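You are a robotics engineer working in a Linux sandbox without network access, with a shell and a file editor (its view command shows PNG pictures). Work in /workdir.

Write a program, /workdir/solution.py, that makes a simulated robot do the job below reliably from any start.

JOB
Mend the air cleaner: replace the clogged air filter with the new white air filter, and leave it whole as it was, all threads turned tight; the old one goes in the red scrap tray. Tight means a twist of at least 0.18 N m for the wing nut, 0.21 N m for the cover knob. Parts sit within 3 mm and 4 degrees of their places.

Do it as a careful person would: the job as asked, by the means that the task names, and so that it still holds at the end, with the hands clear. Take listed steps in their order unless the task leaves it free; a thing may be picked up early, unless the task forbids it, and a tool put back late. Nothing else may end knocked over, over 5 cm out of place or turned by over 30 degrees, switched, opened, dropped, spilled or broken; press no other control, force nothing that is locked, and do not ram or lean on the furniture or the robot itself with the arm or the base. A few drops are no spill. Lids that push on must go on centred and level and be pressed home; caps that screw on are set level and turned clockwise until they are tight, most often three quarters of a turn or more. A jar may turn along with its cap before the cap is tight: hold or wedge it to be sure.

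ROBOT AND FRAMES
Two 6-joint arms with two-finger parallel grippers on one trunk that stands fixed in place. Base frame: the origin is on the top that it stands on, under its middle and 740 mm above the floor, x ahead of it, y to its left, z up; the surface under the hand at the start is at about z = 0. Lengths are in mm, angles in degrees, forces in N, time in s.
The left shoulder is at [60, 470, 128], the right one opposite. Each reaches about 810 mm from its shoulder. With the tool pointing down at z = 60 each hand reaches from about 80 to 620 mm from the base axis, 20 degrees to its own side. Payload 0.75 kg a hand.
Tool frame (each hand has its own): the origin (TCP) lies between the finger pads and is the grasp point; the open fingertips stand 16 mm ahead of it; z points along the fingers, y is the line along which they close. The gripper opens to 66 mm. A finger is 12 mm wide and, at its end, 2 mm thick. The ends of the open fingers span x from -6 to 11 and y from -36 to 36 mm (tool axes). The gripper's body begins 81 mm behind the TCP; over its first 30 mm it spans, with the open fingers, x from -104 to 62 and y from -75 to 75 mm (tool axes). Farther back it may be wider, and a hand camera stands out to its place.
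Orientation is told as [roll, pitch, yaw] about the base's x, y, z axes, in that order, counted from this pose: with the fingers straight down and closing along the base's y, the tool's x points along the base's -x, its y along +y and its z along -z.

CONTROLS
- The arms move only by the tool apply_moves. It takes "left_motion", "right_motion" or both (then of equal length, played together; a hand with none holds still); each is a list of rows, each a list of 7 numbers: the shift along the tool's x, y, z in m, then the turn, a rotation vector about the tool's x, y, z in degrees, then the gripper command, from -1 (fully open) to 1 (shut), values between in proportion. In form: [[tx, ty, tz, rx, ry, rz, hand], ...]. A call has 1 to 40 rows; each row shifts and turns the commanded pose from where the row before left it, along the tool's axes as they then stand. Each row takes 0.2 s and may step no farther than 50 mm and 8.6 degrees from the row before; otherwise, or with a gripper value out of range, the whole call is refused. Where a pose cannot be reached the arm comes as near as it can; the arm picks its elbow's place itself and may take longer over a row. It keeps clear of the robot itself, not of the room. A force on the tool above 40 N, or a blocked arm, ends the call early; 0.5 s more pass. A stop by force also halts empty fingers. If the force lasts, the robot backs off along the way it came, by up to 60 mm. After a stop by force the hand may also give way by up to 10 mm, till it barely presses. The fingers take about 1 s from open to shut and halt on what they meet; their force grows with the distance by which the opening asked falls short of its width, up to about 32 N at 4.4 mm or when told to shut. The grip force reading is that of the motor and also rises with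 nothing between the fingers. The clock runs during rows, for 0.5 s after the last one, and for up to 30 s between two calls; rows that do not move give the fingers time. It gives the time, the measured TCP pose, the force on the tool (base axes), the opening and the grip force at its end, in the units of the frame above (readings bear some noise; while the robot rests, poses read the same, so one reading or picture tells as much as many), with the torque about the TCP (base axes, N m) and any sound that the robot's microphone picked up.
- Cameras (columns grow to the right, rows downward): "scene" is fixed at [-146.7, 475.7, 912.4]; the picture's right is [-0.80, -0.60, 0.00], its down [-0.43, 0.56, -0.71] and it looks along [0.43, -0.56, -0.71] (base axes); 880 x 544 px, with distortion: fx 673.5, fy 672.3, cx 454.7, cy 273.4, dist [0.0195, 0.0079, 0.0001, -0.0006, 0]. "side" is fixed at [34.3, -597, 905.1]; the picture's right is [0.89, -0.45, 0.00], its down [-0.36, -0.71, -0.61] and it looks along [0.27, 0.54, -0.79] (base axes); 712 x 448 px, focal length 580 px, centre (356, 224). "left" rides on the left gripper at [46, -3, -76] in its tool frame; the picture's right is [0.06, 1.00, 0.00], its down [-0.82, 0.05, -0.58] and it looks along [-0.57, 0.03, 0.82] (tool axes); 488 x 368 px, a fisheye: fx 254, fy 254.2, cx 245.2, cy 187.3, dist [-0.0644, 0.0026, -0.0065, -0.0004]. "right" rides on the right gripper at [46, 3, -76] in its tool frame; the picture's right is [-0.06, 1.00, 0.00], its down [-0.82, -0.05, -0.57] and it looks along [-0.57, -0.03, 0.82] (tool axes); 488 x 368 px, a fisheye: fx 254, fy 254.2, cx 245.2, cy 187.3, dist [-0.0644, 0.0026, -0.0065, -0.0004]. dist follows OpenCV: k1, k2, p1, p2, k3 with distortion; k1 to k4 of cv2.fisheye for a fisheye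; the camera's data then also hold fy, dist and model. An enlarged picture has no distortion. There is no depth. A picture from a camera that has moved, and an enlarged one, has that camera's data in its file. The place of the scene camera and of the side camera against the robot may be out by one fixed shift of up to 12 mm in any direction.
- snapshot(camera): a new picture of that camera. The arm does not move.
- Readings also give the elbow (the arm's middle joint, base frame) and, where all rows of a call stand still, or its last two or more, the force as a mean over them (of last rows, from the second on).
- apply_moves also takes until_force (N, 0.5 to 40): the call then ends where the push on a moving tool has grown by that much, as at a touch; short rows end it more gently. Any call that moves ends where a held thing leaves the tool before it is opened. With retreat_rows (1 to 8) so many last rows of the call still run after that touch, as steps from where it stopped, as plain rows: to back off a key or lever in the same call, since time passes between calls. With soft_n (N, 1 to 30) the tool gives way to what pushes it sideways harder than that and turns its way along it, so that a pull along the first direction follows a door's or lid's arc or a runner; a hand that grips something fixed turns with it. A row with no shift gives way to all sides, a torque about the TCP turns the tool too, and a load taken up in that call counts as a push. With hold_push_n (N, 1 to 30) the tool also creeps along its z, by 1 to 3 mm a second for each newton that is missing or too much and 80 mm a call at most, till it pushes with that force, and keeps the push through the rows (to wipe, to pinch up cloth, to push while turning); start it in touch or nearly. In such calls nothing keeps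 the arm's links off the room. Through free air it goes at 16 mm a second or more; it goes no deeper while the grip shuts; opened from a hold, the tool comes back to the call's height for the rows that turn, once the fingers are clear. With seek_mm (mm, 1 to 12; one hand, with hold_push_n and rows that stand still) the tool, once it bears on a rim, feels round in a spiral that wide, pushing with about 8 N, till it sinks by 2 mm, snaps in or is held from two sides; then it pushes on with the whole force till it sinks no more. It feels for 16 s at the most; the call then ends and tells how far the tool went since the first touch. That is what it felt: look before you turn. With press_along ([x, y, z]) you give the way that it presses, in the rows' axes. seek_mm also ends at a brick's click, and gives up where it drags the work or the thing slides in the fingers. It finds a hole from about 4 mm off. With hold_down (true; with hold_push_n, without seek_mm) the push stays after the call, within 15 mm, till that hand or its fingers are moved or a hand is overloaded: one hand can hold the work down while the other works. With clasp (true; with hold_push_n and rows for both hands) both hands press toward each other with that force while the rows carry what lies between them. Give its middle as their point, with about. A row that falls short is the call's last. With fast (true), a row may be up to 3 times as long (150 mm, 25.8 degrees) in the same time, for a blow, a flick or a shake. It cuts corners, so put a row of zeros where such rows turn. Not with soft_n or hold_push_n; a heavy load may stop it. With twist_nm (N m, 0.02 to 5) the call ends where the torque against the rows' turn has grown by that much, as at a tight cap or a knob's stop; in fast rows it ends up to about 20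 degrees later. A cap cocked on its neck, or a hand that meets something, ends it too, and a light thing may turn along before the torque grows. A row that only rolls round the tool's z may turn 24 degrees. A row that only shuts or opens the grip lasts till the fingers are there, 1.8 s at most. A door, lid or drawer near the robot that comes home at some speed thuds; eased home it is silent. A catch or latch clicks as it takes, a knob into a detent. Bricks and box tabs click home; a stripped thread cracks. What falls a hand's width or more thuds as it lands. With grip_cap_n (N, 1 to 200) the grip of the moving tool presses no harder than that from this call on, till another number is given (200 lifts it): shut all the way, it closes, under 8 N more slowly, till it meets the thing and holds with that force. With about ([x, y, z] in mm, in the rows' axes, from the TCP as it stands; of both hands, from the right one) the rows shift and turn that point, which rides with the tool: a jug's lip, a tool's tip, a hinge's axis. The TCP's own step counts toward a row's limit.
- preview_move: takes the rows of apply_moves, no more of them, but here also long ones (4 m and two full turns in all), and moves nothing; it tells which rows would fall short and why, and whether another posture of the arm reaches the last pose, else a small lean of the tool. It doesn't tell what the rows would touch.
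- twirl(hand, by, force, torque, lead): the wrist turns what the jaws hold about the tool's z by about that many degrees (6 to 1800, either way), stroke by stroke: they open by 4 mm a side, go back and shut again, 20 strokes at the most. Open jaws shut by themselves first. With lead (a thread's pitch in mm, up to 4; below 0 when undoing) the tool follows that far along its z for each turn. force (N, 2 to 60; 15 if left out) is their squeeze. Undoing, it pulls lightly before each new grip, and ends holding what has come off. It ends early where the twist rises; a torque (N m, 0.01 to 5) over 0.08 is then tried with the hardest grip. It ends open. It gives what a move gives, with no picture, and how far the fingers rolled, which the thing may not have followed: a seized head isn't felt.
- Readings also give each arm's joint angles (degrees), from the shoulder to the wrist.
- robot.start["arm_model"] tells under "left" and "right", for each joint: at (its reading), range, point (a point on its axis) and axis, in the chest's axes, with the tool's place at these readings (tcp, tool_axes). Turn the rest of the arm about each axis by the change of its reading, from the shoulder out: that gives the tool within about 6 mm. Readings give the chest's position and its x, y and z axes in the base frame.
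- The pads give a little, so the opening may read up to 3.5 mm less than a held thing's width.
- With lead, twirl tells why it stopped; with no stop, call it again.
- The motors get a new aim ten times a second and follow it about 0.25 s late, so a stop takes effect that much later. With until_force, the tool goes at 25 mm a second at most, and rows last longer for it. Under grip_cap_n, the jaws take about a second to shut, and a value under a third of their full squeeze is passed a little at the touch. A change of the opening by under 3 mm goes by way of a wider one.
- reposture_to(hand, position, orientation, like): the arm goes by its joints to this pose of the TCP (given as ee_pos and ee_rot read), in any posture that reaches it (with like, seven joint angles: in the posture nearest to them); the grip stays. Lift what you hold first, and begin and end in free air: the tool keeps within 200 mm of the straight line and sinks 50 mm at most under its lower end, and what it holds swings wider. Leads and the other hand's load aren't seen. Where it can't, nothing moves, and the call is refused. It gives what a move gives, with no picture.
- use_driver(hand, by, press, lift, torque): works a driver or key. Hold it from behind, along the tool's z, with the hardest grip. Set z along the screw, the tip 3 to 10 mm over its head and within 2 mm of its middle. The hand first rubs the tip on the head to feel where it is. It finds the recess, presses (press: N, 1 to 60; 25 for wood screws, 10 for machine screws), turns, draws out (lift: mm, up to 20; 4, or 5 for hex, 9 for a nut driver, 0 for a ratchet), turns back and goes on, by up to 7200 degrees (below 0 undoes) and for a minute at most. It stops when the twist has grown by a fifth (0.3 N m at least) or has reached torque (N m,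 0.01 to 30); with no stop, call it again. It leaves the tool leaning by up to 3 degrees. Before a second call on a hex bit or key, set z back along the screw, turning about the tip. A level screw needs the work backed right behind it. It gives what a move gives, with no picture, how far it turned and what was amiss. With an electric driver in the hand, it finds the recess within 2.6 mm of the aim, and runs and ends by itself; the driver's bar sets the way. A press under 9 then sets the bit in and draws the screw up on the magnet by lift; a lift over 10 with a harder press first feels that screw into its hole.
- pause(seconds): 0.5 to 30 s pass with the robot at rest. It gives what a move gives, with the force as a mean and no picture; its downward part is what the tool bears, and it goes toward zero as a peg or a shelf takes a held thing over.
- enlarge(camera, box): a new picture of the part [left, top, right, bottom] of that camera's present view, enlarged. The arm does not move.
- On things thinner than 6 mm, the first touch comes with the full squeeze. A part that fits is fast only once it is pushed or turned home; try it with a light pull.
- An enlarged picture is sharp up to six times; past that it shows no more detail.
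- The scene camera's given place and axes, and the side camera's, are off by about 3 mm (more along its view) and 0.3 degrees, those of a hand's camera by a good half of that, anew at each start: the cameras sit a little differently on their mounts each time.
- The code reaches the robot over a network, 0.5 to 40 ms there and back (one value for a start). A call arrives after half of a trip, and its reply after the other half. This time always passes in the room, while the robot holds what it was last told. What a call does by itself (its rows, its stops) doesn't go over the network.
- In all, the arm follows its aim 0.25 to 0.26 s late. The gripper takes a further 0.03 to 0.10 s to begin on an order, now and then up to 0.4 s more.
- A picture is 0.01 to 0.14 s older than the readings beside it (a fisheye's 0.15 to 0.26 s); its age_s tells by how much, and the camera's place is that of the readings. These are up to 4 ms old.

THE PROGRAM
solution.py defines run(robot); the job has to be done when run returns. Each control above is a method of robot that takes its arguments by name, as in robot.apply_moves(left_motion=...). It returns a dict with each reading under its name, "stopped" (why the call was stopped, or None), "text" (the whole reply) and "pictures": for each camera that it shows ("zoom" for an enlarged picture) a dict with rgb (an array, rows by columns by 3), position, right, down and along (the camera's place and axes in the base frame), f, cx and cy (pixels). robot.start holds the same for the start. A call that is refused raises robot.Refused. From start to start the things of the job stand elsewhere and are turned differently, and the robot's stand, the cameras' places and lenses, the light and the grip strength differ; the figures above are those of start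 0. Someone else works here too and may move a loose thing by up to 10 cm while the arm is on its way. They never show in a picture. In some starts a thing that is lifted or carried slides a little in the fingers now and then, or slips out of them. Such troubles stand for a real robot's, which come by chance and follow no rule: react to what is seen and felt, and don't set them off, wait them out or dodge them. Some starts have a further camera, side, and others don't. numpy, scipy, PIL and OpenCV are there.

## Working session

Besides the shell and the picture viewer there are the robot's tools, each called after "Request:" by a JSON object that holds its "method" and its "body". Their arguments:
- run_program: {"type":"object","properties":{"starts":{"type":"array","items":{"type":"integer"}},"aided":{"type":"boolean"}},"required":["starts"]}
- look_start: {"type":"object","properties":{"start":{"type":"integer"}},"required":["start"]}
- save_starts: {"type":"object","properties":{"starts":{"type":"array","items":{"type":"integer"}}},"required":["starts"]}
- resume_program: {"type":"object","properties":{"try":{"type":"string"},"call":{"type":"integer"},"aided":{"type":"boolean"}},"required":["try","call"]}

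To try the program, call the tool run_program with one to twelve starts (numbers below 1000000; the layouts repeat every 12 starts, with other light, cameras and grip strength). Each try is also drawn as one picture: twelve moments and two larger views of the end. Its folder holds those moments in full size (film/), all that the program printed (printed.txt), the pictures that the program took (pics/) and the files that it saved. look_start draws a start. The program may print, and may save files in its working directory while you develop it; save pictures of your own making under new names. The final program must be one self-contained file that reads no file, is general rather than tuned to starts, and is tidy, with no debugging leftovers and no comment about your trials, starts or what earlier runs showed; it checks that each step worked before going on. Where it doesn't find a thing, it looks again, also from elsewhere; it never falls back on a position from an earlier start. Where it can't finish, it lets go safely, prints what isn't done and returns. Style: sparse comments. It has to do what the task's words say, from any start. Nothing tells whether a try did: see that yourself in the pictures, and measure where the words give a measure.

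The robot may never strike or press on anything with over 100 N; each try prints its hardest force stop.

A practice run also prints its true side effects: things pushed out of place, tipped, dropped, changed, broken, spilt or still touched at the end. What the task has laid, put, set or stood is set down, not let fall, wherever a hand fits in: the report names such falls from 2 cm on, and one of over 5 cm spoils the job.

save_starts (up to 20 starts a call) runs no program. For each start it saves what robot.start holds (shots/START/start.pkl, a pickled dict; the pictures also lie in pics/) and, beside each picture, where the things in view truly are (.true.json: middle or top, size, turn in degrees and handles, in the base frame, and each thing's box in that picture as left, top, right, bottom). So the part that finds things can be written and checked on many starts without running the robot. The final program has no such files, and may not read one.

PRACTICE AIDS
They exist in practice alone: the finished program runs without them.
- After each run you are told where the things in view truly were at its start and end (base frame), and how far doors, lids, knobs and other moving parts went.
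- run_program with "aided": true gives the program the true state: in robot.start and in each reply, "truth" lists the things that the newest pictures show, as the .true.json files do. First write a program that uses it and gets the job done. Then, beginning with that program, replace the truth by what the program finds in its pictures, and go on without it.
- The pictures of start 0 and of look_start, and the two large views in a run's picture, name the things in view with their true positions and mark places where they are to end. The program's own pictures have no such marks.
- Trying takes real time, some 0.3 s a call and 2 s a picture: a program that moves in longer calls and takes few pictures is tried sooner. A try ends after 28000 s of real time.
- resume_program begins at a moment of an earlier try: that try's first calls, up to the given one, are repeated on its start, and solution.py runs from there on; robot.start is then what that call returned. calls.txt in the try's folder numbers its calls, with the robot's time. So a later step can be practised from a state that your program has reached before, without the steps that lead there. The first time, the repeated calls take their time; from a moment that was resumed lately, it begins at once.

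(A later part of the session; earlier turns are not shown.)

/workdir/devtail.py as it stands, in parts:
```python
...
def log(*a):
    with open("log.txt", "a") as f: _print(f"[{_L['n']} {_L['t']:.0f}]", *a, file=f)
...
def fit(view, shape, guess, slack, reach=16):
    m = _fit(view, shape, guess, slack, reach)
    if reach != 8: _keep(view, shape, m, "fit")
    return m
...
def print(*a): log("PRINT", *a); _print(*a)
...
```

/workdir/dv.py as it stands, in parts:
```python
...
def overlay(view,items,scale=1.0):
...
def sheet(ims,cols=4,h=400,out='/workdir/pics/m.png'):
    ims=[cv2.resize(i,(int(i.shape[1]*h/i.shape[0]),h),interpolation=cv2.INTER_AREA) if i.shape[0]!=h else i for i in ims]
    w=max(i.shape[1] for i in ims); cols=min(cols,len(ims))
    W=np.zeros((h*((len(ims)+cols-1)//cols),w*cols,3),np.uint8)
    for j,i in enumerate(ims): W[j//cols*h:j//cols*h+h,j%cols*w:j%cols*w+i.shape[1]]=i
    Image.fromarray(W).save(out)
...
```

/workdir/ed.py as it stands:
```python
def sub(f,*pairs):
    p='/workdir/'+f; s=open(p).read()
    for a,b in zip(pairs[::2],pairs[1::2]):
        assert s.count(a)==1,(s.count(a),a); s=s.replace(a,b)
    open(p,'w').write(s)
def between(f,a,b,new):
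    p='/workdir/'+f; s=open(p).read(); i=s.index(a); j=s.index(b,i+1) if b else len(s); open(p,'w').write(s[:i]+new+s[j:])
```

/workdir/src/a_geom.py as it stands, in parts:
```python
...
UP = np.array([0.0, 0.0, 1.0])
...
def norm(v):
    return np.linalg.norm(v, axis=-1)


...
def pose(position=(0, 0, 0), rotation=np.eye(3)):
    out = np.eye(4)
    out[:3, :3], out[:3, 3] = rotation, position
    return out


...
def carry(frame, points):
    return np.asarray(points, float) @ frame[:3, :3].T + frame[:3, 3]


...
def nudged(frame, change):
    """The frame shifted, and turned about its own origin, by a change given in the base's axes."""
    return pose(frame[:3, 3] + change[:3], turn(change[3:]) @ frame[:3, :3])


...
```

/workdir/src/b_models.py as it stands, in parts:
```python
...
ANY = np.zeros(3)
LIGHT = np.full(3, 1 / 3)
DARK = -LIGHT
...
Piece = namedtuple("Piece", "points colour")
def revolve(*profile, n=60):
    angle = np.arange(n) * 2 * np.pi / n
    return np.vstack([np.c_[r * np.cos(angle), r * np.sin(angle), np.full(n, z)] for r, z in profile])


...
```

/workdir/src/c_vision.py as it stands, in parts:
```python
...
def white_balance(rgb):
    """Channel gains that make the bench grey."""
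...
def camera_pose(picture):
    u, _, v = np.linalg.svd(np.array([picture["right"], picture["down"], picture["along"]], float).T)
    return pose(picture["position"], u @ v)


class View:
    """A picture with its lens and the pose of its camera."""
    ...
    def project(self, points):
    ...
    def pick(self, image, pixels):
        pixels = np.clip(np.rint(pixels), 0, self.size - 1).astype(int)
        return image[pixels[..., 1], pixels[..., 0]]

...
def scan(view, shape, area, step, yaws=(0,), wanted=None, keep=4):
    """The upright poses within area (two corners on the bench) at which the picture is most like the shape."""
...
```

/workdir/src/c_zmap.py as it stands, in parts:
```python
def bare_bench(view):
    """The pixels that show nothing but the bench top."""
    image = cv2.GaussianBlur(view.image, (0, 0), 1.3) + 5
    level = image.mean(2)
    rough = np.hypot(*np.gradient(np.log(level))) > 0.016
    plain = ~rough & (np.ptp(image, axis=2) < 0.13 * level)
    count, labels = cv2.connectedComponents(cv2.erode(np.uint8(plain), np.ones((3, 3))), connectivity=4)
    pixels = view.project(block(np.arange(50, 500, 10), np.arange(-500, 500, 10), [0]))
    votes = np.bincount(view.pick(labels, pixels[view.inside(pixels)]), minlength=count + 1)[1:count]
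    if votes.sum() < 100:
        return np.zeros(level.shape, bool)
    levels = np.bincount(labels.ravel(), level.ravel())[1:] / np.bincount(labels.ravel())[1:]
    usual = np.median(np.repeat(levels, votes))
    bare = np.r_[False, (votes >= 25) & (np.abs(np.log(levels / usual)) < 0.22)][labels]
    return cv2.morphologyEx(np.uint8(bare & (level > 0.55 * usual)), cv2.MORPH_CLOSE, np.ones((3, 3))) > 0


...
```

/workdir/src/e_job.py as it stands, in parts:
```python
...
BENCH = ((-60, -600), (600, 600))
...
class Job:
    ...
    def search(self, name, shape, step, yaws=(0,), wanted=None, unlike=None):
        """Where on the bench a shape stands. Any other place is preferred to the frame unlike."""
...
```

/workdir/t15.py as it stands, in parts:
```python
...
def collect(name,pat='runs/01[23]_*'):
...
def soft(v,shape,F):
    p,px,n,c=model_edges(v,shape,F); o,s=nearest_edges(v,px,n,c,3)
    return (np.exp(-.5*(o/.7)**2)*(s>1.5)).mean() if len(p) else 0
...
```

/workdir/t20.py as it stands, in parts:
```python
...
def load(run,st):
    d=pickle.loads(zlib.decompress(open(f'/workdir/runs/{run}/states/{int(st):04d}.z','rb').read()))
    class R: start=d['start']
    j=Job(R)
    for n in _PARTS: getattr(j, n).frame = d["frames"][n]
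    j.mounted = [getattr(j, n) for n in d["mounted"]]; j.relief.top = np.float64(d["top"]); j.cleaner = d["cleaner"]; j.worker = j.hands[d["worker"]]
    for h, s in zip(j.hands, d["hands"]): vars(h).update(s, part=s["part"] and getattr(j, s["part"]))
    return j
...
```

```bash
cd /workdir && python3 - <<'E'
from ed import *
sub('src/c_zmap.py' if 'votes >= 25' in open('/workdir/src/c_zmap.py').read() else 'src/c_vision.py','votes >= 25)','votes >= 250)','if votes.sum() < 100:','if votes.sum() < 250:')
E
cat t15.py; for r in 017_start2 017_start8 017_start10; do grep -E "(spot|inspect): (clogged|new) filter|look: in hand.*" runs/$r/log.txt | grep -E "filter|\[ *-?[0-9.]+ +-?[0-9.]+ +4[0-9]\." | sed -E 's/  +/ /g' | cut -c1-170; done
```

```text
from sv import *
import glob,re
from multiprocessing import Pool
cv2.setNumThreads(1)
def collect(name,pat='runs/01[23]_*'):
    out=[]
    for run in sorted(glob.glob(pat)):
        held=None
        for l in open(run+'/log.txt'):
            m=re.search(r'> (take_off|pick_up \w+) (.*)',l)
            if m: held=m[2].strip()
            m=re.search(r'(inspect|spot): %s \[.* view (\d+)'%name,l); k=-1
            if not m and held==name: m=re.search(r'(look): in hand .* view (\d+)',l); k=0
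            if m:
                v,d=loadfit(run[5:],int(m[2])); fits=d['fits']
                if k==0: k=max(j for j,f in enumerate(fits) if len(f[0])==len(fits[0][0]) and len(f[0][0][0])==len(fits[0][0][0][0]))
                s,F,q,h,vf=fits[k]; v.hidden=h; v.frame=vf
                if q>.5: out.append((run[5:],int(m[2]),m[1],v,F,q))
    return out
def soft(v,shape,F):
    p,px,n,c=model_edges(v,shape,F); o,s=nearest_edges(v,px,n,c,3)
    return (np.exp(-.5*(o/.7)**2)*(s>1.5)).mean() if len(p) else 0
def lob(a,*profile):
    points = revolve(*profile, n=72); points[:, :2] *= 1 + a * np.cos(6 * np.arctan2(points[:, 1:2], points[:, :1])); return points
M={'cover knob':([14.75,8.45,14.9,18.3,12.7,.74,6.25,3.2,21],lambda p:[Piece(lob(p[5]/10,(p[0],p[1]),(p[2],p[3]),(p[4],21)),ANY),Piece(revolve((p[6],p[8])),ORANGE),Piece(revolve((p[7],p[8])),DARK)]),
 'cover':([39.7,39.7,64.7,24.9,3.85,88,37,68],lambda p:[Piece(revolve((p[0],0),(p[1],p[2])),RED),Piece(revolve((p[1],p[2])),ANY),Piece(revolve((p[3],p[5])),ANY),Piece(revolve((p[4],88)),DARK)]),
 'filter plate':([28,2.5,11,11,4.5,13],lambda p:[Piece(revolve((p[0],0),(p[0],p[1])),ANY),Piece(revolve((p[2],p[1]),(p[3],p[5])),ANY),Piece(revolve((p[3],p[5])),ANY),Piece(revolve((p[4],p[5])),DARK)])}
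if __name__=='__main__':
    name=sys.argv[1]; p,mk=M[name]; p=np.array(p,float); D=collect(name); print(len(D)); D=D[::1+len(D)//40]
    def score(p):
        sh=mk(p); return np.mean([soft(v,sh,fit(v,sh,F,(1.5,1.5,.7,1,1,5),6).frame) for r,i,k,v,F,q in D])
    b=score(p);print(b)
    with Pool() as P:
        for st in (.6,.6,.3,.3,.15,.15):
            c=[p+sg*st*e for e in np.eye(len(p)) for sg in(1,-1)];r=np.array(P.map(score,c)).reshape(-1,2)
            g=np.where(r.max(1)>b+.001,np.where(r[:,0]>r[:,1],1,-1),0)*st
            c2=[p+g,p+g/2,c[r.argmax()]];r2=P.map(score,c2)
            if max(r2)>b: p=c2[int(np.argmax(r2))];b=max(r2)
        print(name,p,round(b,3),flush=True)
    sh=mk(p); ims=[]
    for r,i,k,v,F,q in D[::len(D)//4][:4]:
        m=fit(v,sh,F,(3,3,3,2,2,6),6); c=v.project(carry(m.frame,UP*10 if name!='cover' else UP*70)).astype(int); h=70 if name=='cover knob' else 150
        c=np.clip(c,h,v.size-h); s=240/h
        ims.append(overlay(v,[(sh,m.frame)],s)[int((c[1]-h)*s):int((c[1]+h)*s),int((c[0]-h)*s):int((c[0]+h)*s)])
    sheet(ims,4,480,f'pics/r_{name[-4:]}.png')
[355 495] inspect: clogged filter [ 0.83 0.76 72.31] tilt [-0.98 -0.86] yaw -0.8 q70/119 view 355 (wide) TRUE [10.0, -130.0] foot 72.0 yaw -90.0 tilt 0
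[375 523] look: in hand [-0.24 2.45 42.57] tilt [ 0.13 -1.87] yaw -86.5 q65/168 view 375 (wide) TRUE [123.0, -93.0] foot 48.0 yaw -164.0 tilt 1
[391 547] spot: clogged filter [203. -93.44 -3.9 ] tilt [-6.01 0.7 ] yaw 1.4 q76/63 view 391 (wide) TRUE [121.0, -92.0] foot 0.0 yaw -160.0 tilt 0
[398 555] spot: clogged filter [197.53 -90.33 -0.4 ] tilt [-0.39 1.74] yaw 5.1 q66/150 view 398 (wide) TRUE [121.0, -92.0] foot 0.0 yaw -160.0 tilt 0
[412 578] look: in hand [ 0.95 -2.36 44.35] tilt [-0.78 2.29] yaw 107.0 q55/142 view 412 (wide) TRUE [121.0, -92.0] foot 0.0 yaw -160.0 tilt 0
[420 589] look: in hand [ 0.48 -1.98 44.43] tilt [-0.33 1.9 ] yaw 107.1 q54/131 view 420 (wide) TRUE [121.0, -92.0] foot 0.0 yaw -160.0 tilt 0
[429 600] spot: clogged filter [ 23.58 237.75 3.33] tilt [0.44 1.67] yaw -1.9 q67/138 view 429 (wide) TRUE [121.0, -92.0] foot 0.0 yaw -160.0 tilt 0
[445 622] spot: new filter [163.98 -44.19 3.71] tilt [-1.45 1.28] yaw -4.6 q20/32 view 445 (wide) TRUE [28.0, 244.0] foot 4.0 yaw -32.0 tilt 0
[448 625] spot: new filter [121.24 -75.59 -3.08] tilt [ 0.19 -1.57] yaw -0.5 q52/74 view 448 (wide) TRUE [28.0, 244.0] foot 4.0 yaw -32.0 tilt 0
[510 672] spot: new filter [ 23.73 238.22 3.44] tilt [-0.02 1.44] yaw -0.2 q67/139 view 510 (wide) TRUE [28.0, 244.0] foot 4.0 yaw -32.0 tilt 0
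[536 714] look: in hand [-1.17 -4.34 43.61] tilt [1.31 2.71] yaw 73.2 q51/133 view 536 (wide) TRUE [239.0, 27.0] foot 41.0 yaw -76.0 tilt 2
[552 740] spot: new filter [245.39 39.79 1.97] tilt [-0.45 -1.72] yaw -2.2 q66/129 view 552 (wide) TRUE [242.0, 24.0] foot 0.0 yaw -78.0 tilt 0
[567 763] look: in hand [ 1.75 1.65 42.26] tilt [0.78 0.41] yaw 45.8 q58/147 view 567 (wide) TRUE [10.0, -133.0] foot 191.0 yaw 148.0 tilt 1
[573 770] look: in hand [ 1.81 1.62 42.3 ] tilt [0.69 0.54] yaw 45.8 q55/139 view 573 (wide) TRUE [10.0, -130.0] foot 175.0 yaw 150.0 tilt 2
[578 776] look: in hand [ 1.84 1.62 42.29] tilt [0.72 0.55] yaw 45.3 q57/144 view 578 (wide) TRUE [10.0, -130.0] foot 177.0 yaw 150.0 tilt 2
[585 787] inspect: new filter [ 0.17 0.51 72.95] tilt [-0.06 -0.41] yaw 2.1 q71/114 view 585 (wide) TRUE [10.0, -130.0] foot 72.0 yaw 152.0 tilt 0
[326 448] inspect: clogged filter [ 1.1 0.79 72.66] tilt [-1.45 -1.18] yaw -0.9 q63/100 view 326 (wide) TRUE [60.0, -180.0] foot 72.0 yaw -90.0 tilt 0
[347 476] look: in hand [-0.25 2.42 44.03] tilt [ 0.81 -0.29] yaw -90.4 q60/154 view 347 (wide) TRUE [127.0, 69.0] foot 48.0 yaw -28.0 tilt 4
[363 502] spot: clogged filter [145.59 72.87 -3.13] tilt [-5.08 -1.17] yaw 0.3 q77/150 view 363 (wide) TRUE [130.0, 70.0] foot 0.0 yaw -28.0 tilt 0
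[378 522] look: in hand [ 9.03 -4.21 45.07] tilt [-3.77 -2.16] yaw 150.3 q56/149 view 378 (wide) TRUE [53.0, 195.0] foot 120.0 yaw -1.0 tilt 3
[385 532] look: in hand [ 9.03 -4.27 45.05] tilt [-3.99 -2.03] yaw 150.2 q54/142 view 385 (wide) TRUE [93.0, 202.0] foot 55.0 yaw 46.0 tilt 5
[394 544] spot: clogged filter [114.37 202.25 1.09] tilt [-4.38 -2.36] yaw -5.5 q66/126 view 394 (wide) TRUE [97.0, 199.0] foot 4.0 yaw 46.0 tilt 0
[410 566] spot: new filter [103.38 -30.69 -0.51] tilt [2.84 1.47] yaw -0.9 q66/113 view 410 (wide) TRUE [106.0, -30.0] foot 0.0 yaw -89.0 tilt 0
[424 586] look: in hand [ 0.16 2.7 41.67] tilt [-0.1 -0.72] yaw -90.0 q53/136 view 424 (wide) TRUE [61.0, -180.0] foot 191.0 yaw -88.0 tilt 3
[430 594] look: in hand [ 0.23 2.7 41.66] tilt [-0.27 -0.71] yaw -90.0 q56/145 view 430 (wide) TRUE [63.0, -178.0] foot 176.0 yaw -89.0 tilt 1
[435 600] look: in hand [ 0.26 2.71 41.64] tilt [-0.34 -0.71] yaw -89.6 q55/142 view 435 (wide) TRUE [61.0, -179.0] foot 177.0 yaw -88.0 tilt 1
[443 612] inspect: new filter [ 0.38 0.09 73.65] tilt [ 0.02 -0.34] yaw -0.8 q70/116 view 443 (wide) TRUE [60.0, -180.0] foot 72.0 yaw -89.0 tilt 0
[375 529] inspect: clogged filter [ 1.46 1.75 71.99] tilt [-2.04 -2.34] yaw -2.8 q70/117 view 375 (wide) TRUE [260.0, 20.0] foot 72.0 yaw -89.0 tilt 0
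[394 557] look: in hand [ 2.83 2.92 42.55] tilt [-0.22 -2.1 ] yaw -135.0 q63/161 view 394 (wide) TRUE [277.0, 415.0] foot 115.0 yaw -132.0 tilt 2
[401 566] look: in hand [ 2.68 3.09 42.56] tilt [ 0.1 -2.59] yaw -136.0 q66/167 view 401 (wide) TRUE [275.0, 397.0] foot 50.0 yaw -12.0 tilt 2
[414 582] spot: clogged filter [260.7 389.76 4.93] tilt [ 0.67 -0.11] yaw 82.6 q76/149 view 414 (wide) TRUE [276.0, 399.0] foot 4.0 yaw -13.0 tilt 0
[427 598] spot: new filter [285.44 220.02 0.31] tilt [-0.65 2.1 ] yaw -1.5 q64/120 view 427 (wide) TRUE [298.0, 228.0] foot 0.0 yaw -70.0 tilt 0
[440 617] look: in hand [ 1.71 -5.4 43.6 ] tilt [0.06 0.45] yaw 106.6 q48/126 view 440 (wide) TRUE [259.0, 20.0] foot 184.0 yaw 48.0 tilt 2
[446 625] look: in hand [ 1.82 -5.34 43.67] tilt [0.06 0.43] yaw 108.2 q49/130 view 446 (wide) TRUE [260.0, 20.0] foot 182.0 yaw 50.0 tilt 1
[453 636] inspect: new filter [-0.26 0.2 73.34] tilt [-0.41 -0.33] yaw 114.5 q70/112 view 453 (wide) TRUE [260.0, 20.0] foot 72.0 yaw 50.0 tilt 0
```

```bash
cd /workdir && python3 sv.py h400 c4 017_start2 355 375 391 398 429 448 567 585 017_start8 363 410 424 394
```

```text
(no output)
```

View /workdir/pics/m.png

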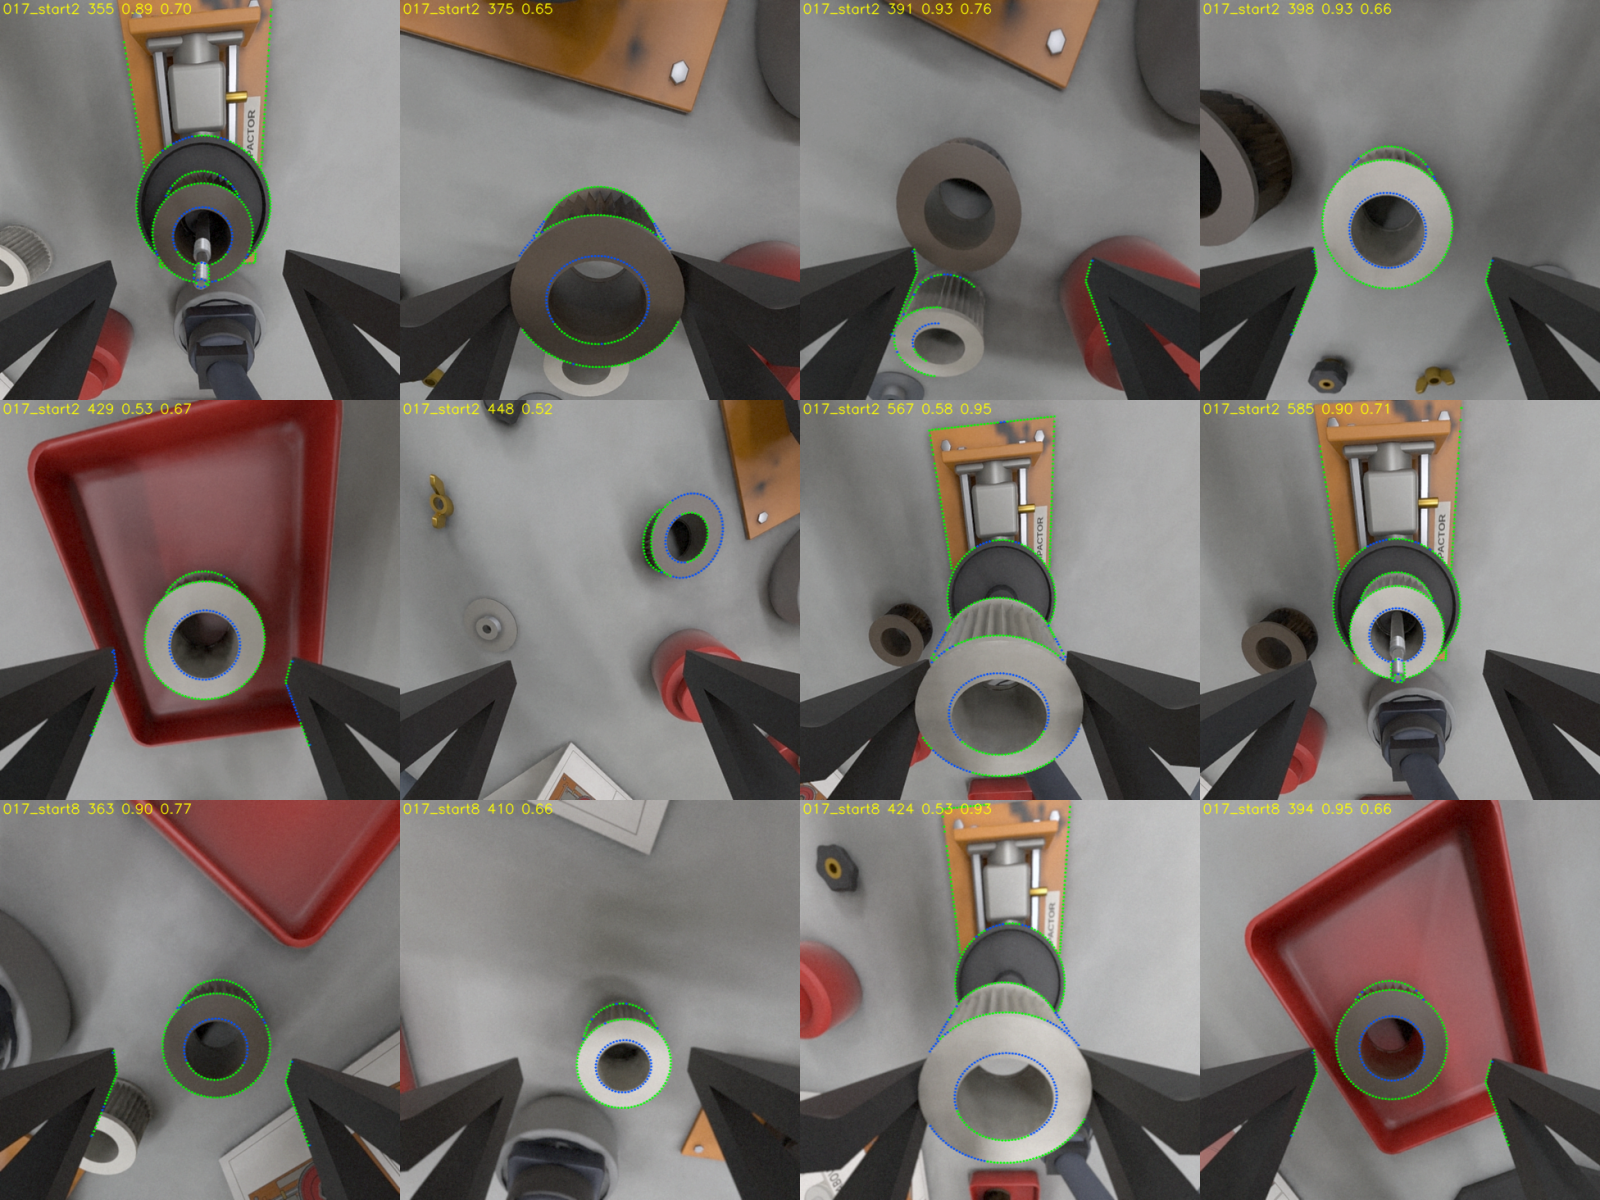

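```bash
cd /workdir && cat > t23.py <<'E'
from t15 import *
mk=lambda p,top,hole:[Piece(revolve((p[0],p[4]),(p[0],p[1])),ANY),Piece(revolve((p[2],p[1]),(p[2],47)),None),Piece(revolve((p[5],50)),top),Piece(revolve((p[3],p[6])),hole)]
D={n:[d for d in collect(n,'runs/01[567]_*') if not (d[0]=='017_start2' and 390<d[1]<450)] for n in ('new filter','clogged filter')}
print({n:len(d) for n,d in D.items()})
DD=[(d,LIGHT,DARK) for d in D['new filter'][::4]]+[(d,ANY,ANY) for d in D['clogged filter'][::3]]
def score(p):
    return np.mean([soft(v,mk(p,a,b),fit(v,mk(p,a,b),F,(1.5,1.5,1.5,1,1,5),8).frame) for (r,i,k,v,F,q),a,b in DD])
if __name__=='__main__':
    p=np.array([27,2,26,15,0,27,50.]); b=score(p); print(b)
    with Pool() as P:
        for st in (.6,.6,.3,.3,.15):
            c=[p+sg*st*e*(k!=5) for k,e in enumerate(np.eye(len(p))) for sg in(1,-1)];r=np.array(P.map(score,c)).reshape(-1,2)
            g=np.where(r.max(1)>b+.001,np.where(r[:,0]>r[:,1],1,-1),0)*st
            c2=[p+g,p+g/2,c[r.argmax()]];r2=P.map(score,c2)
            if max(r2)>b: p=c2[int(np.argmax(r2))];b=max(r2)
            print(p,round(b,3),flush=True)
    ims=[]
    for (r,i,k,v,F,q),a,b in DD[::len(DD)//8][:8]:
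        sh=mk(p,a,b); m=fit(v,sh,F,(3,3,3,2,2,6),8); c=v.project(carry(m.frame,UP*40)).astype(int); h=140
        c=np.clip(c,h,v.size-h); s=200/h; print(r,i,k,q,m.quality)
        ims.append(overlay(v,[(sh,m.frame)],s)[int((c[1]-h)*s):int((c[1]+h)*s),int((c[0]-h)*s):int((c[0]+h)*s)])
    sheet(ims,4,400)
    for n in D:
        t=np.array([(np.median(v.pick(v.image,v.project(carry(F,revolve((21,50)))))),np.percentile(v.image[::4,::4].max(2),70),np.percentile(v.image[::4,::4].mean(2),75)) for r,i,k,v,F,q in D[n]])
        print(n,'abs',np.percentile(t[:,0],[0,5,50,95,100]),'rel',np.percentile(t[:,0]/t[:,1],[0,5,50,95,100]),np.percentile(t[:,0]/t[:,2],[0,5,50,95,100]))
E
python3 t23.py
```

```text
{'new filter': 57, 'clogged filter': 61}
0.7250891812066339
[27.   2.  26.  15.3  0.  27.  50.3] 0.817
[27.   2.  26.  15.3  0.6 27.  50.3] 0.817
[27.    2.   26.15 15.3   0.6  27.   50.3 ] 0.82
[27.    2.   26.15 15.3   0.6  27.   50.3 ] 0.82
[27.    1.85 26.15 15.3   0.6  27.   50.15] 0.824
016_start0 399 spot 0.7128205128205128 1.0
017_start2 552 spot 0.6581632653061225 0.9888888888888889
017_start4 425 look 0.555984555984556 0.696969696969697
017_start8 435 look 0.5546875 0.7510917030567685
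016_start0 371 look 0.6691176470588235 0.7242798353909465
017_start10 414 spot 0.764102564102564 0.9457831325301205
017_start24 376 spot 0.6633165829145728 0.9830508474576272
017_start5 348 look 0.6216216216216216 0.9273504273504274
new filter abs [100.5 109.4 151.  191.3 211.5] rel [0.84 0.85 1.03 1.35 1.53] [0.84 0.85 1.03 1.35 1.51]
clogged filter abs [33. 36. 48. 74. 89.] rel [0.26 0.3  0.38 0.5  0.63] [0.26 0.29 0.39 0.53 0.62]
```

View /workdir/pics/m.png

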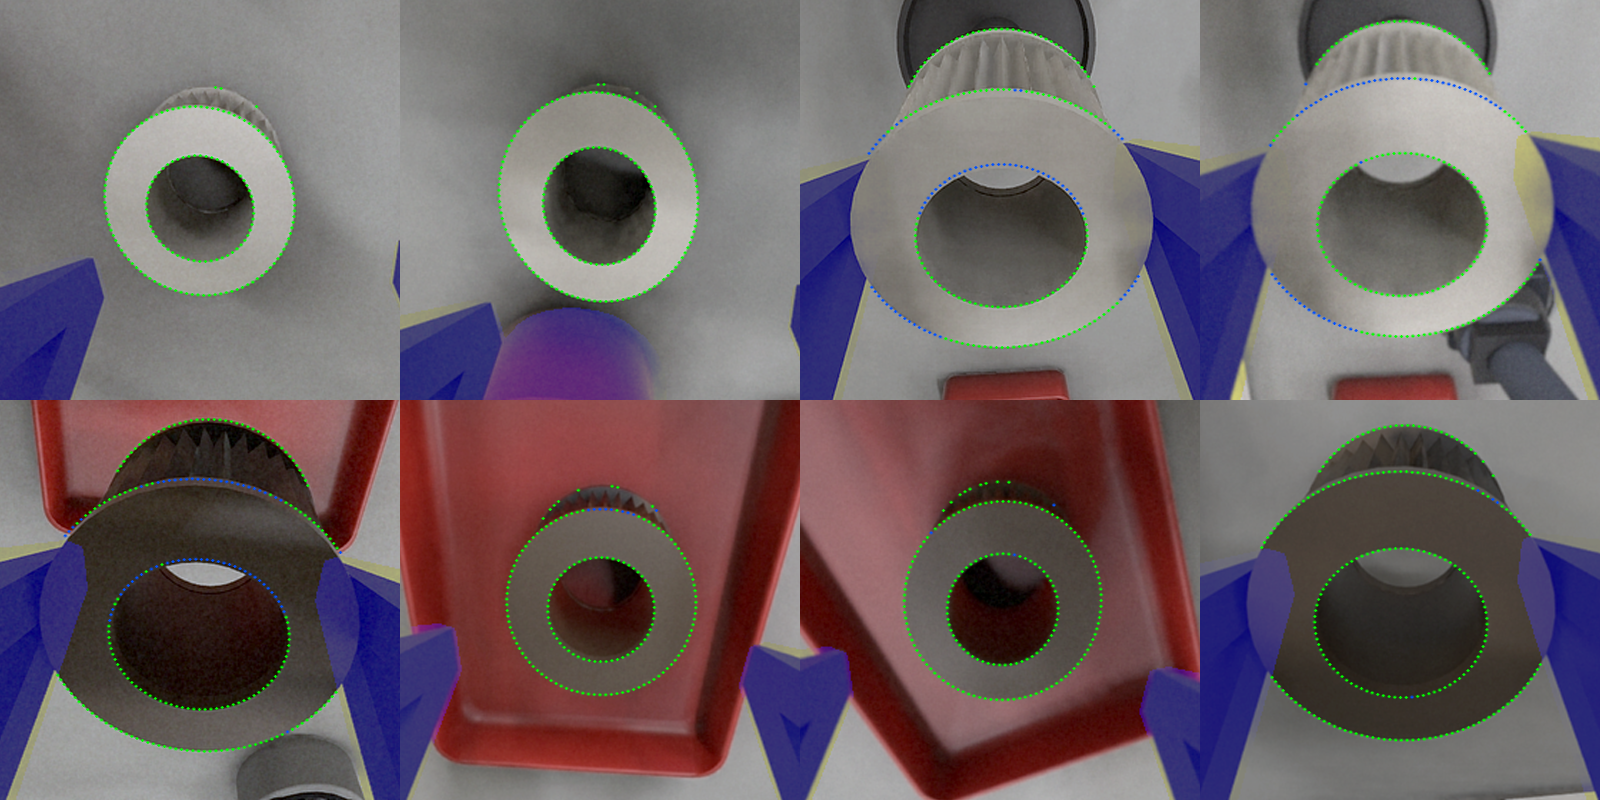

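```bash
cd /workdir && cat t3.py; cat > t24.py <<'E'
from t23 import *
A=lambda a,b:[Piece(revolve((27,0),(27,50)),ANY),Piece(revolve((27,50)),a),Piece(revolve((15.3,50)),b)]
B=lambda a,b:[Piece(revolve((27,0),(27,2)),ANY),Piece(revolve((25,3),(25,47)),None),Piece(revolve((27,50)),a),Piece(revolve((15.3,50)),b)]
C=lambda a,b:[Piece(revolve((27,0),(27,2)),ANY),Piece(revolve((25,3),(25,47)),None),Piece(revolve((27,48),(27,50)),a),Piece(revolve((15.3,50)),b)]
rng=np.random.default_rng(0)
for n in D:
  for nm,M_ in (('A',A),('B',B),('C',C)):
    for pol in ((ANY,ANY),(LIGHT,DARK),(ANY,DARK))[:3 if 'new' in n else 1]:
        sh=M_(*pol); o=[]
        for kind in ('spot','look','inspect'):
            R=[]
            for r,i,k,v,F,q in D[n]:
                if k!=kind: continue
                ref=fit(v,B(ANY,ANY),F,(3,3,3,2,2,6),8).frame
                for _ in range(2):
                    m=fit(v,sh,nudged(ref@pose(UP*40),rng.normal(0,1,6)*[1.5,1.5,1.5,1,1,0])@pose(-UP*40),(3,3,3,2,2,6)); R.append((m.quality,norm((m.frame-ref)[:2,3])))
            R=np.array(R); o.append(f'{kind} q {R[:,0].mean():.2f}/{R[:,0].min():.2f} e {np.median(R[:,1]):.1f}/{R[:,1].max():.1f}')
        print(n[:3],nm,[p.sum().round() for p in pol],*o,sep=' | ')
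E
python3 t24.py
```

```text
from dv import *
def at(z,y=0): return upright((0,0,z),y)
S=BASE+placed(COVER,at(72))+placed(KNOB,at(160,30))
AREA=((-60,-600),(620,600))
for k in range(20):
    st=pickle.load(open(f'shots/{k}/start.pkl','rb'))
    T={}
    for f in glob.glob(f'shots/{k}/pics/*.true.json'):
        for t in json.load(open(f))['things']: T[t['name']]=t
    for cam in ('scene','side'):
        if cam not in st['pictures']: continue
        p=st['pictures'][cam]; v=View(p,white_balance(p['rgb']),camera_pose(p)); out=f'{k} {cam:5s}'
        for nm,shape,step,yaws,want,key in (('air cleaner cover',S,7,range(-180,180,15),RED,'centre'),('red scrap tray',TRAY,9,range(-90,90,15),RED,'top'),('white air filter',NEW_FILTER,4,(0,),None,'centre')):
            t=time.time(); c=scan(v,shape,AREA,step,yaws,want)
            ms=[fit(v,shape,f,(10,10,3,.5,.5,8),8) for f in c]
            d=[norm(m.frame[:2,3]-T[nm].get('top',T[nm].get('centre'))[:2]) for m in ms]
            good=[f'{m.quality:.2f}/{x:.0f}' for m,x in zip(ms,d) if x<20][:1]; bad=[m.quality for m,x in zip(ms,d) if x>=20]
            out+=f' | r{np.argmax(np.array(d+[0])<20)} {good} bad {max(bad+[0]):.2f} {time.time()-t:.1f}s'
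        print(out)
print(st['arm_model']['left'] if 0 else '', st['chest position'])
{'new filter': 57, 'clogged filter': 61}
new | A | [np.float64(0.0), np.float64(0.0)] | spot q 0.96/0.88 e 0.0/1.6 | look q 0.82/0.64 e 0.0/0.2 | inspect q 0.98/0.95 e 0.0/0.0
new | A | [np.float64(1.0), np.float64(-1.0)] | spot q 0.96/0.87 e 0.0/1.6 | look q 0.69/0.59 e 0.0/0.3 | inspect q 0.98/0.96 e 0.0/0.0
new | A | [np.float64(0.0), np.float64(-1.0)] | spot q 0.96/0.87 e 0.0/1.6 | look q 0.80/0.63 e 0.0/0.1 | inspect q 0.98/0.95 e 0.0/0.0
new | B | [np.float64(0.0), np.float64(0.0)] | spot q 0.96/0.88 e 0.0/1.7 | look q 0.84/0.68 e 0.0/0.1 | inspect q 0.99/0.95 e 0.0/0.0
new | B | [np.float64(1.0), np.float64(-1.0)] | spot q 0.97/0.88 e 0.0/1.6 | look q 0.72/0.60 e 0.0/0.1 | inspect q 0.99/0.95 e 0.0/0.0
new | B | [np.float64(0.0), np.float64(-1.0)] | spot q 0.96/0.88 e 0.0/1.6 | look q 0.84/0.67 e 0.0/0.1 | inspect q 0.99/0.95 e 0.0/0.1
new | C | [np.float64(0.0), np.float64(0.0)] | spot q 0.97/0.85 e 0.1/2.3 | look q 0.90/0.83 e 0.0/0.1 | inspect q 0.99/0.99 e 0.0/0.0
new | C | [np.float64(1.0), np.float64(-1.0)] | spot q 0.98/0.93 e 0.1/1.8 | look q 0.78/0.65 e 0.0/0.1 | inspect q 0.99/0.99 e 0.0/0.0
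new | C | [np.float64(0.0), np.float64(-1.0)] | spot q 0.98/0.93 e 0.1/1.7 | look q 0.88/0.83 e 0.0/0.1 | inspect q 0.99/0.99 e 0.0/0.0
clo | A | [np.float64(0.0), np.float64(0.0)] | spot q 0.92/0.84 e 0.0/0.2 | look q 0.82/0.59 e 0.0/0.1 | inspect q 0.91/0.85 e 0.1/2.5
clo | B | [np.float64(0.0), np.float64(0.0)] | spot q 0.93/0.85 e 0.0/2.0 | look q 0.83/0.62 e 0.0/0.0 | inspect q 0.91/0.84 e 0.1/2.5
clo | C | [np.float64(0.0), np.float64(0.0)] | spot q 0.96/0.83 e 0.0/0.4 | look q 0.88/0.75 e 0.0/0.1 | inspect q 0.93/0.89 e 0.1/2.7
```

```bash
cd /workdir && cat > t25.py <<'E'
from dv import *
from multiprocessing import Pool
cv2.setNumThreads(1)
A=lambda a,b:[Piece(revolve((27,0),(27,50)),ANY),Piece(revolve((27,50)),a),Piece(revolve((15.3,50)),b)]
C=lambda a,b:[Piece(revolve((27,0),(27,2)),ANY),Piece(revolve((25,3),(25,47)),None),Piece(revolve((27,48),(27,50)),a),Piece(revolve((15.3,50)),b)]
E_=lambda a,b:[Piece(revolve((27,0),(27,50)),ANY),Piece(revolve((27,48),(27,50)),a),Piece(revolve((15.3,50)),b)]
def one(k):
    st=pickle.load(open(f'shots/{k}/start.pkl','rb')); T={}; L=[]
    for f in glob.glob(f'shots/{k}/pics/*.true.json'):
        for t in json.load(open(f))['things']: T[t['name']]=t
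    for cam in ('scene','side'):
        if cam not in st['pictures']: continue
        p=st['pictures'][cam]; v=View(p,white_balance(p['rgb']),camera_pose(p)); out=f'{k:2} {cam:5s}'
        for shape in (A(LIGHT,DARK),C(LIGHT,DARK),C(ANY,DARK),E_(ANY,DARK)):
            c=scan(v,shape,BENCH,3.4,(0,),None,6)
            ms=[fit(v,shape,f,(10,10,3,.5,.5,8),8) for f in c]
            d=np.array([norm(m.frame[:2,3]-T['white air filter']['centre'][:2]) for m in ms])
            order=np.argsort([0.04*r-m.quality for r,m in enumerate(ms)]); ok=d[order]<20
            out+=f' | r{np.argmax(ok) if ok.any() else "-"} {ms[order[np.argmax(ok)]].quality*ok.any():.2f}'
            if ok.any(): F=ms[order[np.argmax(ok)]].frame
        px=v.project(carry(F,revolve((21,50)))); c=px.mean(0).astype(int); patch=v.image[max(c[1]-55,0):c[1]+55,max(c[0]-55,0):c[0]+55]
        out+=f' tone {np.median(v.pick(v.image,px))/np.percentile(v.image,75):.2f} {np.median(v.pick(v.image,px))/np.percentile(patch,75):.2f}'
        L.append(out)
    return '\n'.join(L)
with Pool() as P: print('\n'.join(P.map(one,range(20))))
E
time python3 t25.py
```

```text
 0 scene | r0 0.89 | r0 0.97 | r0 0.97 | r0 0.91 tone 1.44 1.42
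 0 side  | r0 0.86 | r0 0.97 | r0 0.97 | r0 0.86 tone 1.47 1.45
 1 scene | r0 0.71 | r0 0.89 | r0 0.89 | r0 0.69 tone 1.55 1.45
 1 side  | r0 0.73 | r0 0.94 | r0 0.94 | r0 0.74 tone 1.50 1.54
 2 scene | r0 0.83 | r0 0.98 | r0 0.98 | r0 0.83 tone 1.44 1.42
 2 side  | r0 0.72 | r0 1.00 | r0 1.00 | r0 0.73 tone 1.32 1.45
 3 scene | r0 0.77 | r0 0.95 | r0 0.95 | r0 0.85 tone 1.53 1.45
 3 side  | r0 0.81 | r0 1.00 | r0 1.00 | r0 0.82 tone 1.46 1.53
 4 scene | r0 0.90 | r0 1.00 | r0 1.00 | r0 0.95 tone 1.35 1.39
 4 side  | r0 0.81 | r0 1.00 | r0 1.00 | r0 0.83 tone 1.41 1.36
 5 scene | r0 0.85 | r0 1.00 | r0 1.00 | r0 0.88 tone 1.45 1.41
 5 side  | r0 0.70 | r0 0.86 | r- 0.00 | r0 0.67 tone 1.27 1.45
 6 scene | r0 0.88 | r0 0.97 | r0 0.97 | r0 0.87 tone 1.48 1.46
 6 side  | r0 0.79 | r0 1.00 | r0 1.00 | r0 0.79 tone 1.36 1.42
 7 scene | r0 0.71 | r0 0.90 | r0 0.95 | r0 0.81 tone 1.46 1.47
 7 side  | r0 0.75 | r0 1.00 | r0 1.00 | r0 0.80 tone 1.47 1.55
 8 scene | r0 0.76 | r0 0.83 | r0 0.81 | r0 0.74 tone 1.47 1.42
 8 side  | r0 0.74 | r0 1.00 | r0 0.95 | r0 0.77 tone 1.44 1.47
 9 scene | r0 0.77 | r0 0.95 | r0 0.95 | r0 0.81 tone 1.44 1.38
 9 side  | r0 0.86 | r0 1.00 | r0 1.00 | r0 0.88 tone 1.38 1.39
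10 scene | r0 0.96 | r0 1.00 | r0 1.00 | r0 0.96 tone 1.42 1.39
10 side  | r0 0.78 | r0 1.00 | r0 1.00 | r0 0.78 tone 1.50 1.44
11 scene | r0 0.69 | r0 0.84 | r0 0.84 | r0 0.74 tone 1.34 1.24
11 side  | r0 0.89 | r0 0.96 | r0 0.96 | r0 0.89 tone 1.22 1.27
12 scene | r0 0.90 | r0 1.00 | r0 1.00 | r0 0.91 tone 1.48 1.45
12 side  | r0 0.73 | r0 1.00 | r0 1.00 | r0 0.78 tone 1.51 1.44
13 scene | r0 0.71 | r0 0.97 | r0 0.97 | r0 0.81 tone 1.52 1.47
13 side  | r1 0.62 | r0 0.94 | r0 0.94 | r- 0.00 tone 1.47 1.52
14 scene | r0 0.81 | r0 0.98 | r0 1.00 | r0 0.88 tone 1.44 1.44
14 side  | r0 0.81 | r0 1.00 | r0 1.00 | r0 0.80 tone 1.43 1.48
15 scene | r0 0.85 | r0 0.95 | r0 0.95 | r0 0.83 tone 1.55 1.48
15 side  | r0 0.79 | r0 1.00 | r0 1.00 | r0 0.77 tone 1.36 1.46
16 scene | r0 0.95 | r0 1.00 | r0 1.00 | r0 0.93 tone 1.32 1.39
16 side  | r0 0.85 | r0 0.98 | r0 0.98 | r0 0.89 tone 1.35 1.32
17 scene | r0 0.83 | r0 1.00 | r0 1.00 | r0 0.83 tone 1.35 1.43
17 side  | r0 0.80 | r0 1.00 | r0 1.00 | r0 0.81 tone 1.44 1.41
18 scene | r0 0.81 | r0 0.94 | r0 0.94 | r0 0.81 tone 1.41 1.43
18 side  | r0 0.76 | r0 1.00 | r0 0.94 | r0 0.77 tone 1.31 1.41
19 scene | r0 0.52 | r0 0.62 | r- 0.00 | r- 0.00 tone 0.71 0.68
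19 side  | r0 0.77 | r0 1.00 | r0 1.00 | r0 0.78 tone 1.61 1.43
real	0m49.537s
user	1m30.199s
sys	0m0.235s
```

```bash
cd /workdir && grep -l "left the tool" runs/*/log.txt runs/*/printed.txt runs/*/calls.txt 2>/dev/null; python3 - <<'E'
import glob,re
H={'new filter':44,'clogged filter':44,'filter plate':22,'wing nut':21,'cover':90,'cover knob':22}
for run in sorted(glob.glob('/workdir/runs/01[2-7]*')):
    held=None;out=[]
    try: f=open(run+'/log.txt')
    except: continue
    for l in f:
        m=re.search(r'> (take_off|pick_up \w+) (.*)',l)
        if m: held=m[2].strip()
        m=re.search(r'^\[(\d+).*look: in hand \[(.*?)\] tilt \[(.*?)\]',l)
        if m and held in H:
            p=[float(x) for x in m[2].split()]; t=[float(x) for x in m[3].split()]
            if abs(p[2]-H[held])>5.5 or max(map(abs,t))>6: out.append(f'{m[1]}:{held}:{p[2]-H[held]:.0f}/{max(map(abs,t)):.0f}')
    print(run[14:],*out[:9])
E
```

```text
runs/017_start7/log.txt
012_start0
012_start3
012_start6
012_start9
013_start0 275:wing nut:-2/10 282:wing nut:-3/10 482:wing nut:-2/10 488:wing nut:-1/10 494:wing nut:-1/10
013_start3 323:wing nut:-2/10 494:wing nut:1/10 500:wing nut:-1/17 506:wing nut:-2/11 512:wing nut:-2/17 516:wing nut:-2/11 525:wing nut:-2/16 531:wing nut:-0/18 537:wing nut:-0/19
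013_start6 157:cover:-4/6 302:wing nut:-0/9
013_start9 283:wing nut:-3/13 290:wing nut:-3/15 486:wing nut:-2/10 490:wing nut:-2/10
014_start0
015_start0
015_start1
015_start7
015_start8
016_start0
017_start1 432:new filter:20/7
017_start10
017_start11 393:clogged filter:-10/11 400:clogged filter:-10/10
017_start2
017_start24 702:cover knob:6/2 707:cover knob:7/2
017_start3
017_start4
017_start5
017_start6
017_start7 108:cover knob:-6/1
017_start8
017_start9
```

```bash
cd /workdir && python3 -c "
import pickle,glob,json,numpy as np
for s in [0,12,1,13,2,14,3,15,4,16,5,17,6,18,7,19,8,9,10,11]:
    d=pickle.load(open(f'shots/{s}/start.pkl','rb'))
    print(s, {c:np.round(p['position']).tolist() for c,p in d['pictures'].items() if c in ('scene','side')})
"; python3 - <<'E'
import sys; sys.path.insert(0,'/workdir')
from dv import *
ims=[]
for s in (2,14,5,17,8,9):
    d=pickle.load(open(f'/workdir/shots/{s}/start.pkl','rb')); ims.append(d['pictures']['side']['rgb'])
sheet(ims,3,330)
E
```

```text
0 {'scene': [-147.0, 476.0, 912.0], 'side': [34.0, -597.0, 905.0]}
12 {'scene': [-272.0, 359.0, 930.0], 'side': [169.0, -1019.0, 1006.0]}
1 {'scene': [-479.0, -543.0, 828.0], 'side': [-920.0, -959.0, 1269.0]}
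13 {'scene': [-490.0, -590.0, 768.0], 'side': [-932.0, -1029.0, 1185.0]}
2 {'scene': [-222.0, -597.0, 885.0], 'side': [-431.0, -1108.0, 1393.0]}
14 {'scene': [-37.0, -626.0, 822.0], 'side': [-578.0, -1052.0, 1299.0]}
3 {'scene': [-63.0, -741.0, 858.0], 'side': [-655.0, 767.0, 1067.0]}
15 {'scene': [-127.0, -496.0, 1060.0], 'side': [-328.0, 730.0, 820.0]}
4 {'scene': [-25.0, 610.0, 903.0], 'side': [-17.0, -1114.0, 1433.0]}
16 {'scene': [-96.0, 480.0, 962.0], 'side': [540.0, -658.0, 824.0]}
5 {'scene': [-199.0, -594.0, 929.0], 'side': [-393.0, -1083.0, 1464.0]}
17 {'scene': [-381.0, -916.0, 1576.0], 'side': [-194.0, -492.0, 986.0]}
6 {'scene': [-100.0, -669.0, 892.0], 'side': [-478.0, 820.0, 1116.0]}
18 {'scene': [-52.0, -527.0, 1038.0], 'side': [-367.0, -1158.0, 1395.0]}
7 {'scene': [-379.0, -595.0, 777.0], 'side': [-846.0, -1044.0, 1154.0]}
19 {'scene': [-128.0, 871.0, 1321.0], 'side': [41.0, -692.0, 972.0]}
8 {'scene': [-473.0, -498.0, 686.0], 'side': [-914.0, -978.0, 1056.0]}
9 {'scene': [-212.0, -498.0, 916.0], 'side': [-385.0, 302.0, 995.0]}
10 {'scene': [174.0, 903.0, 833.0], 'side': [61.0, -659.0, 980.0]}
11 {'scene': [-199.0, -433.0, 757.0], 'side': [11.0, 681.0, 916.0]}
```

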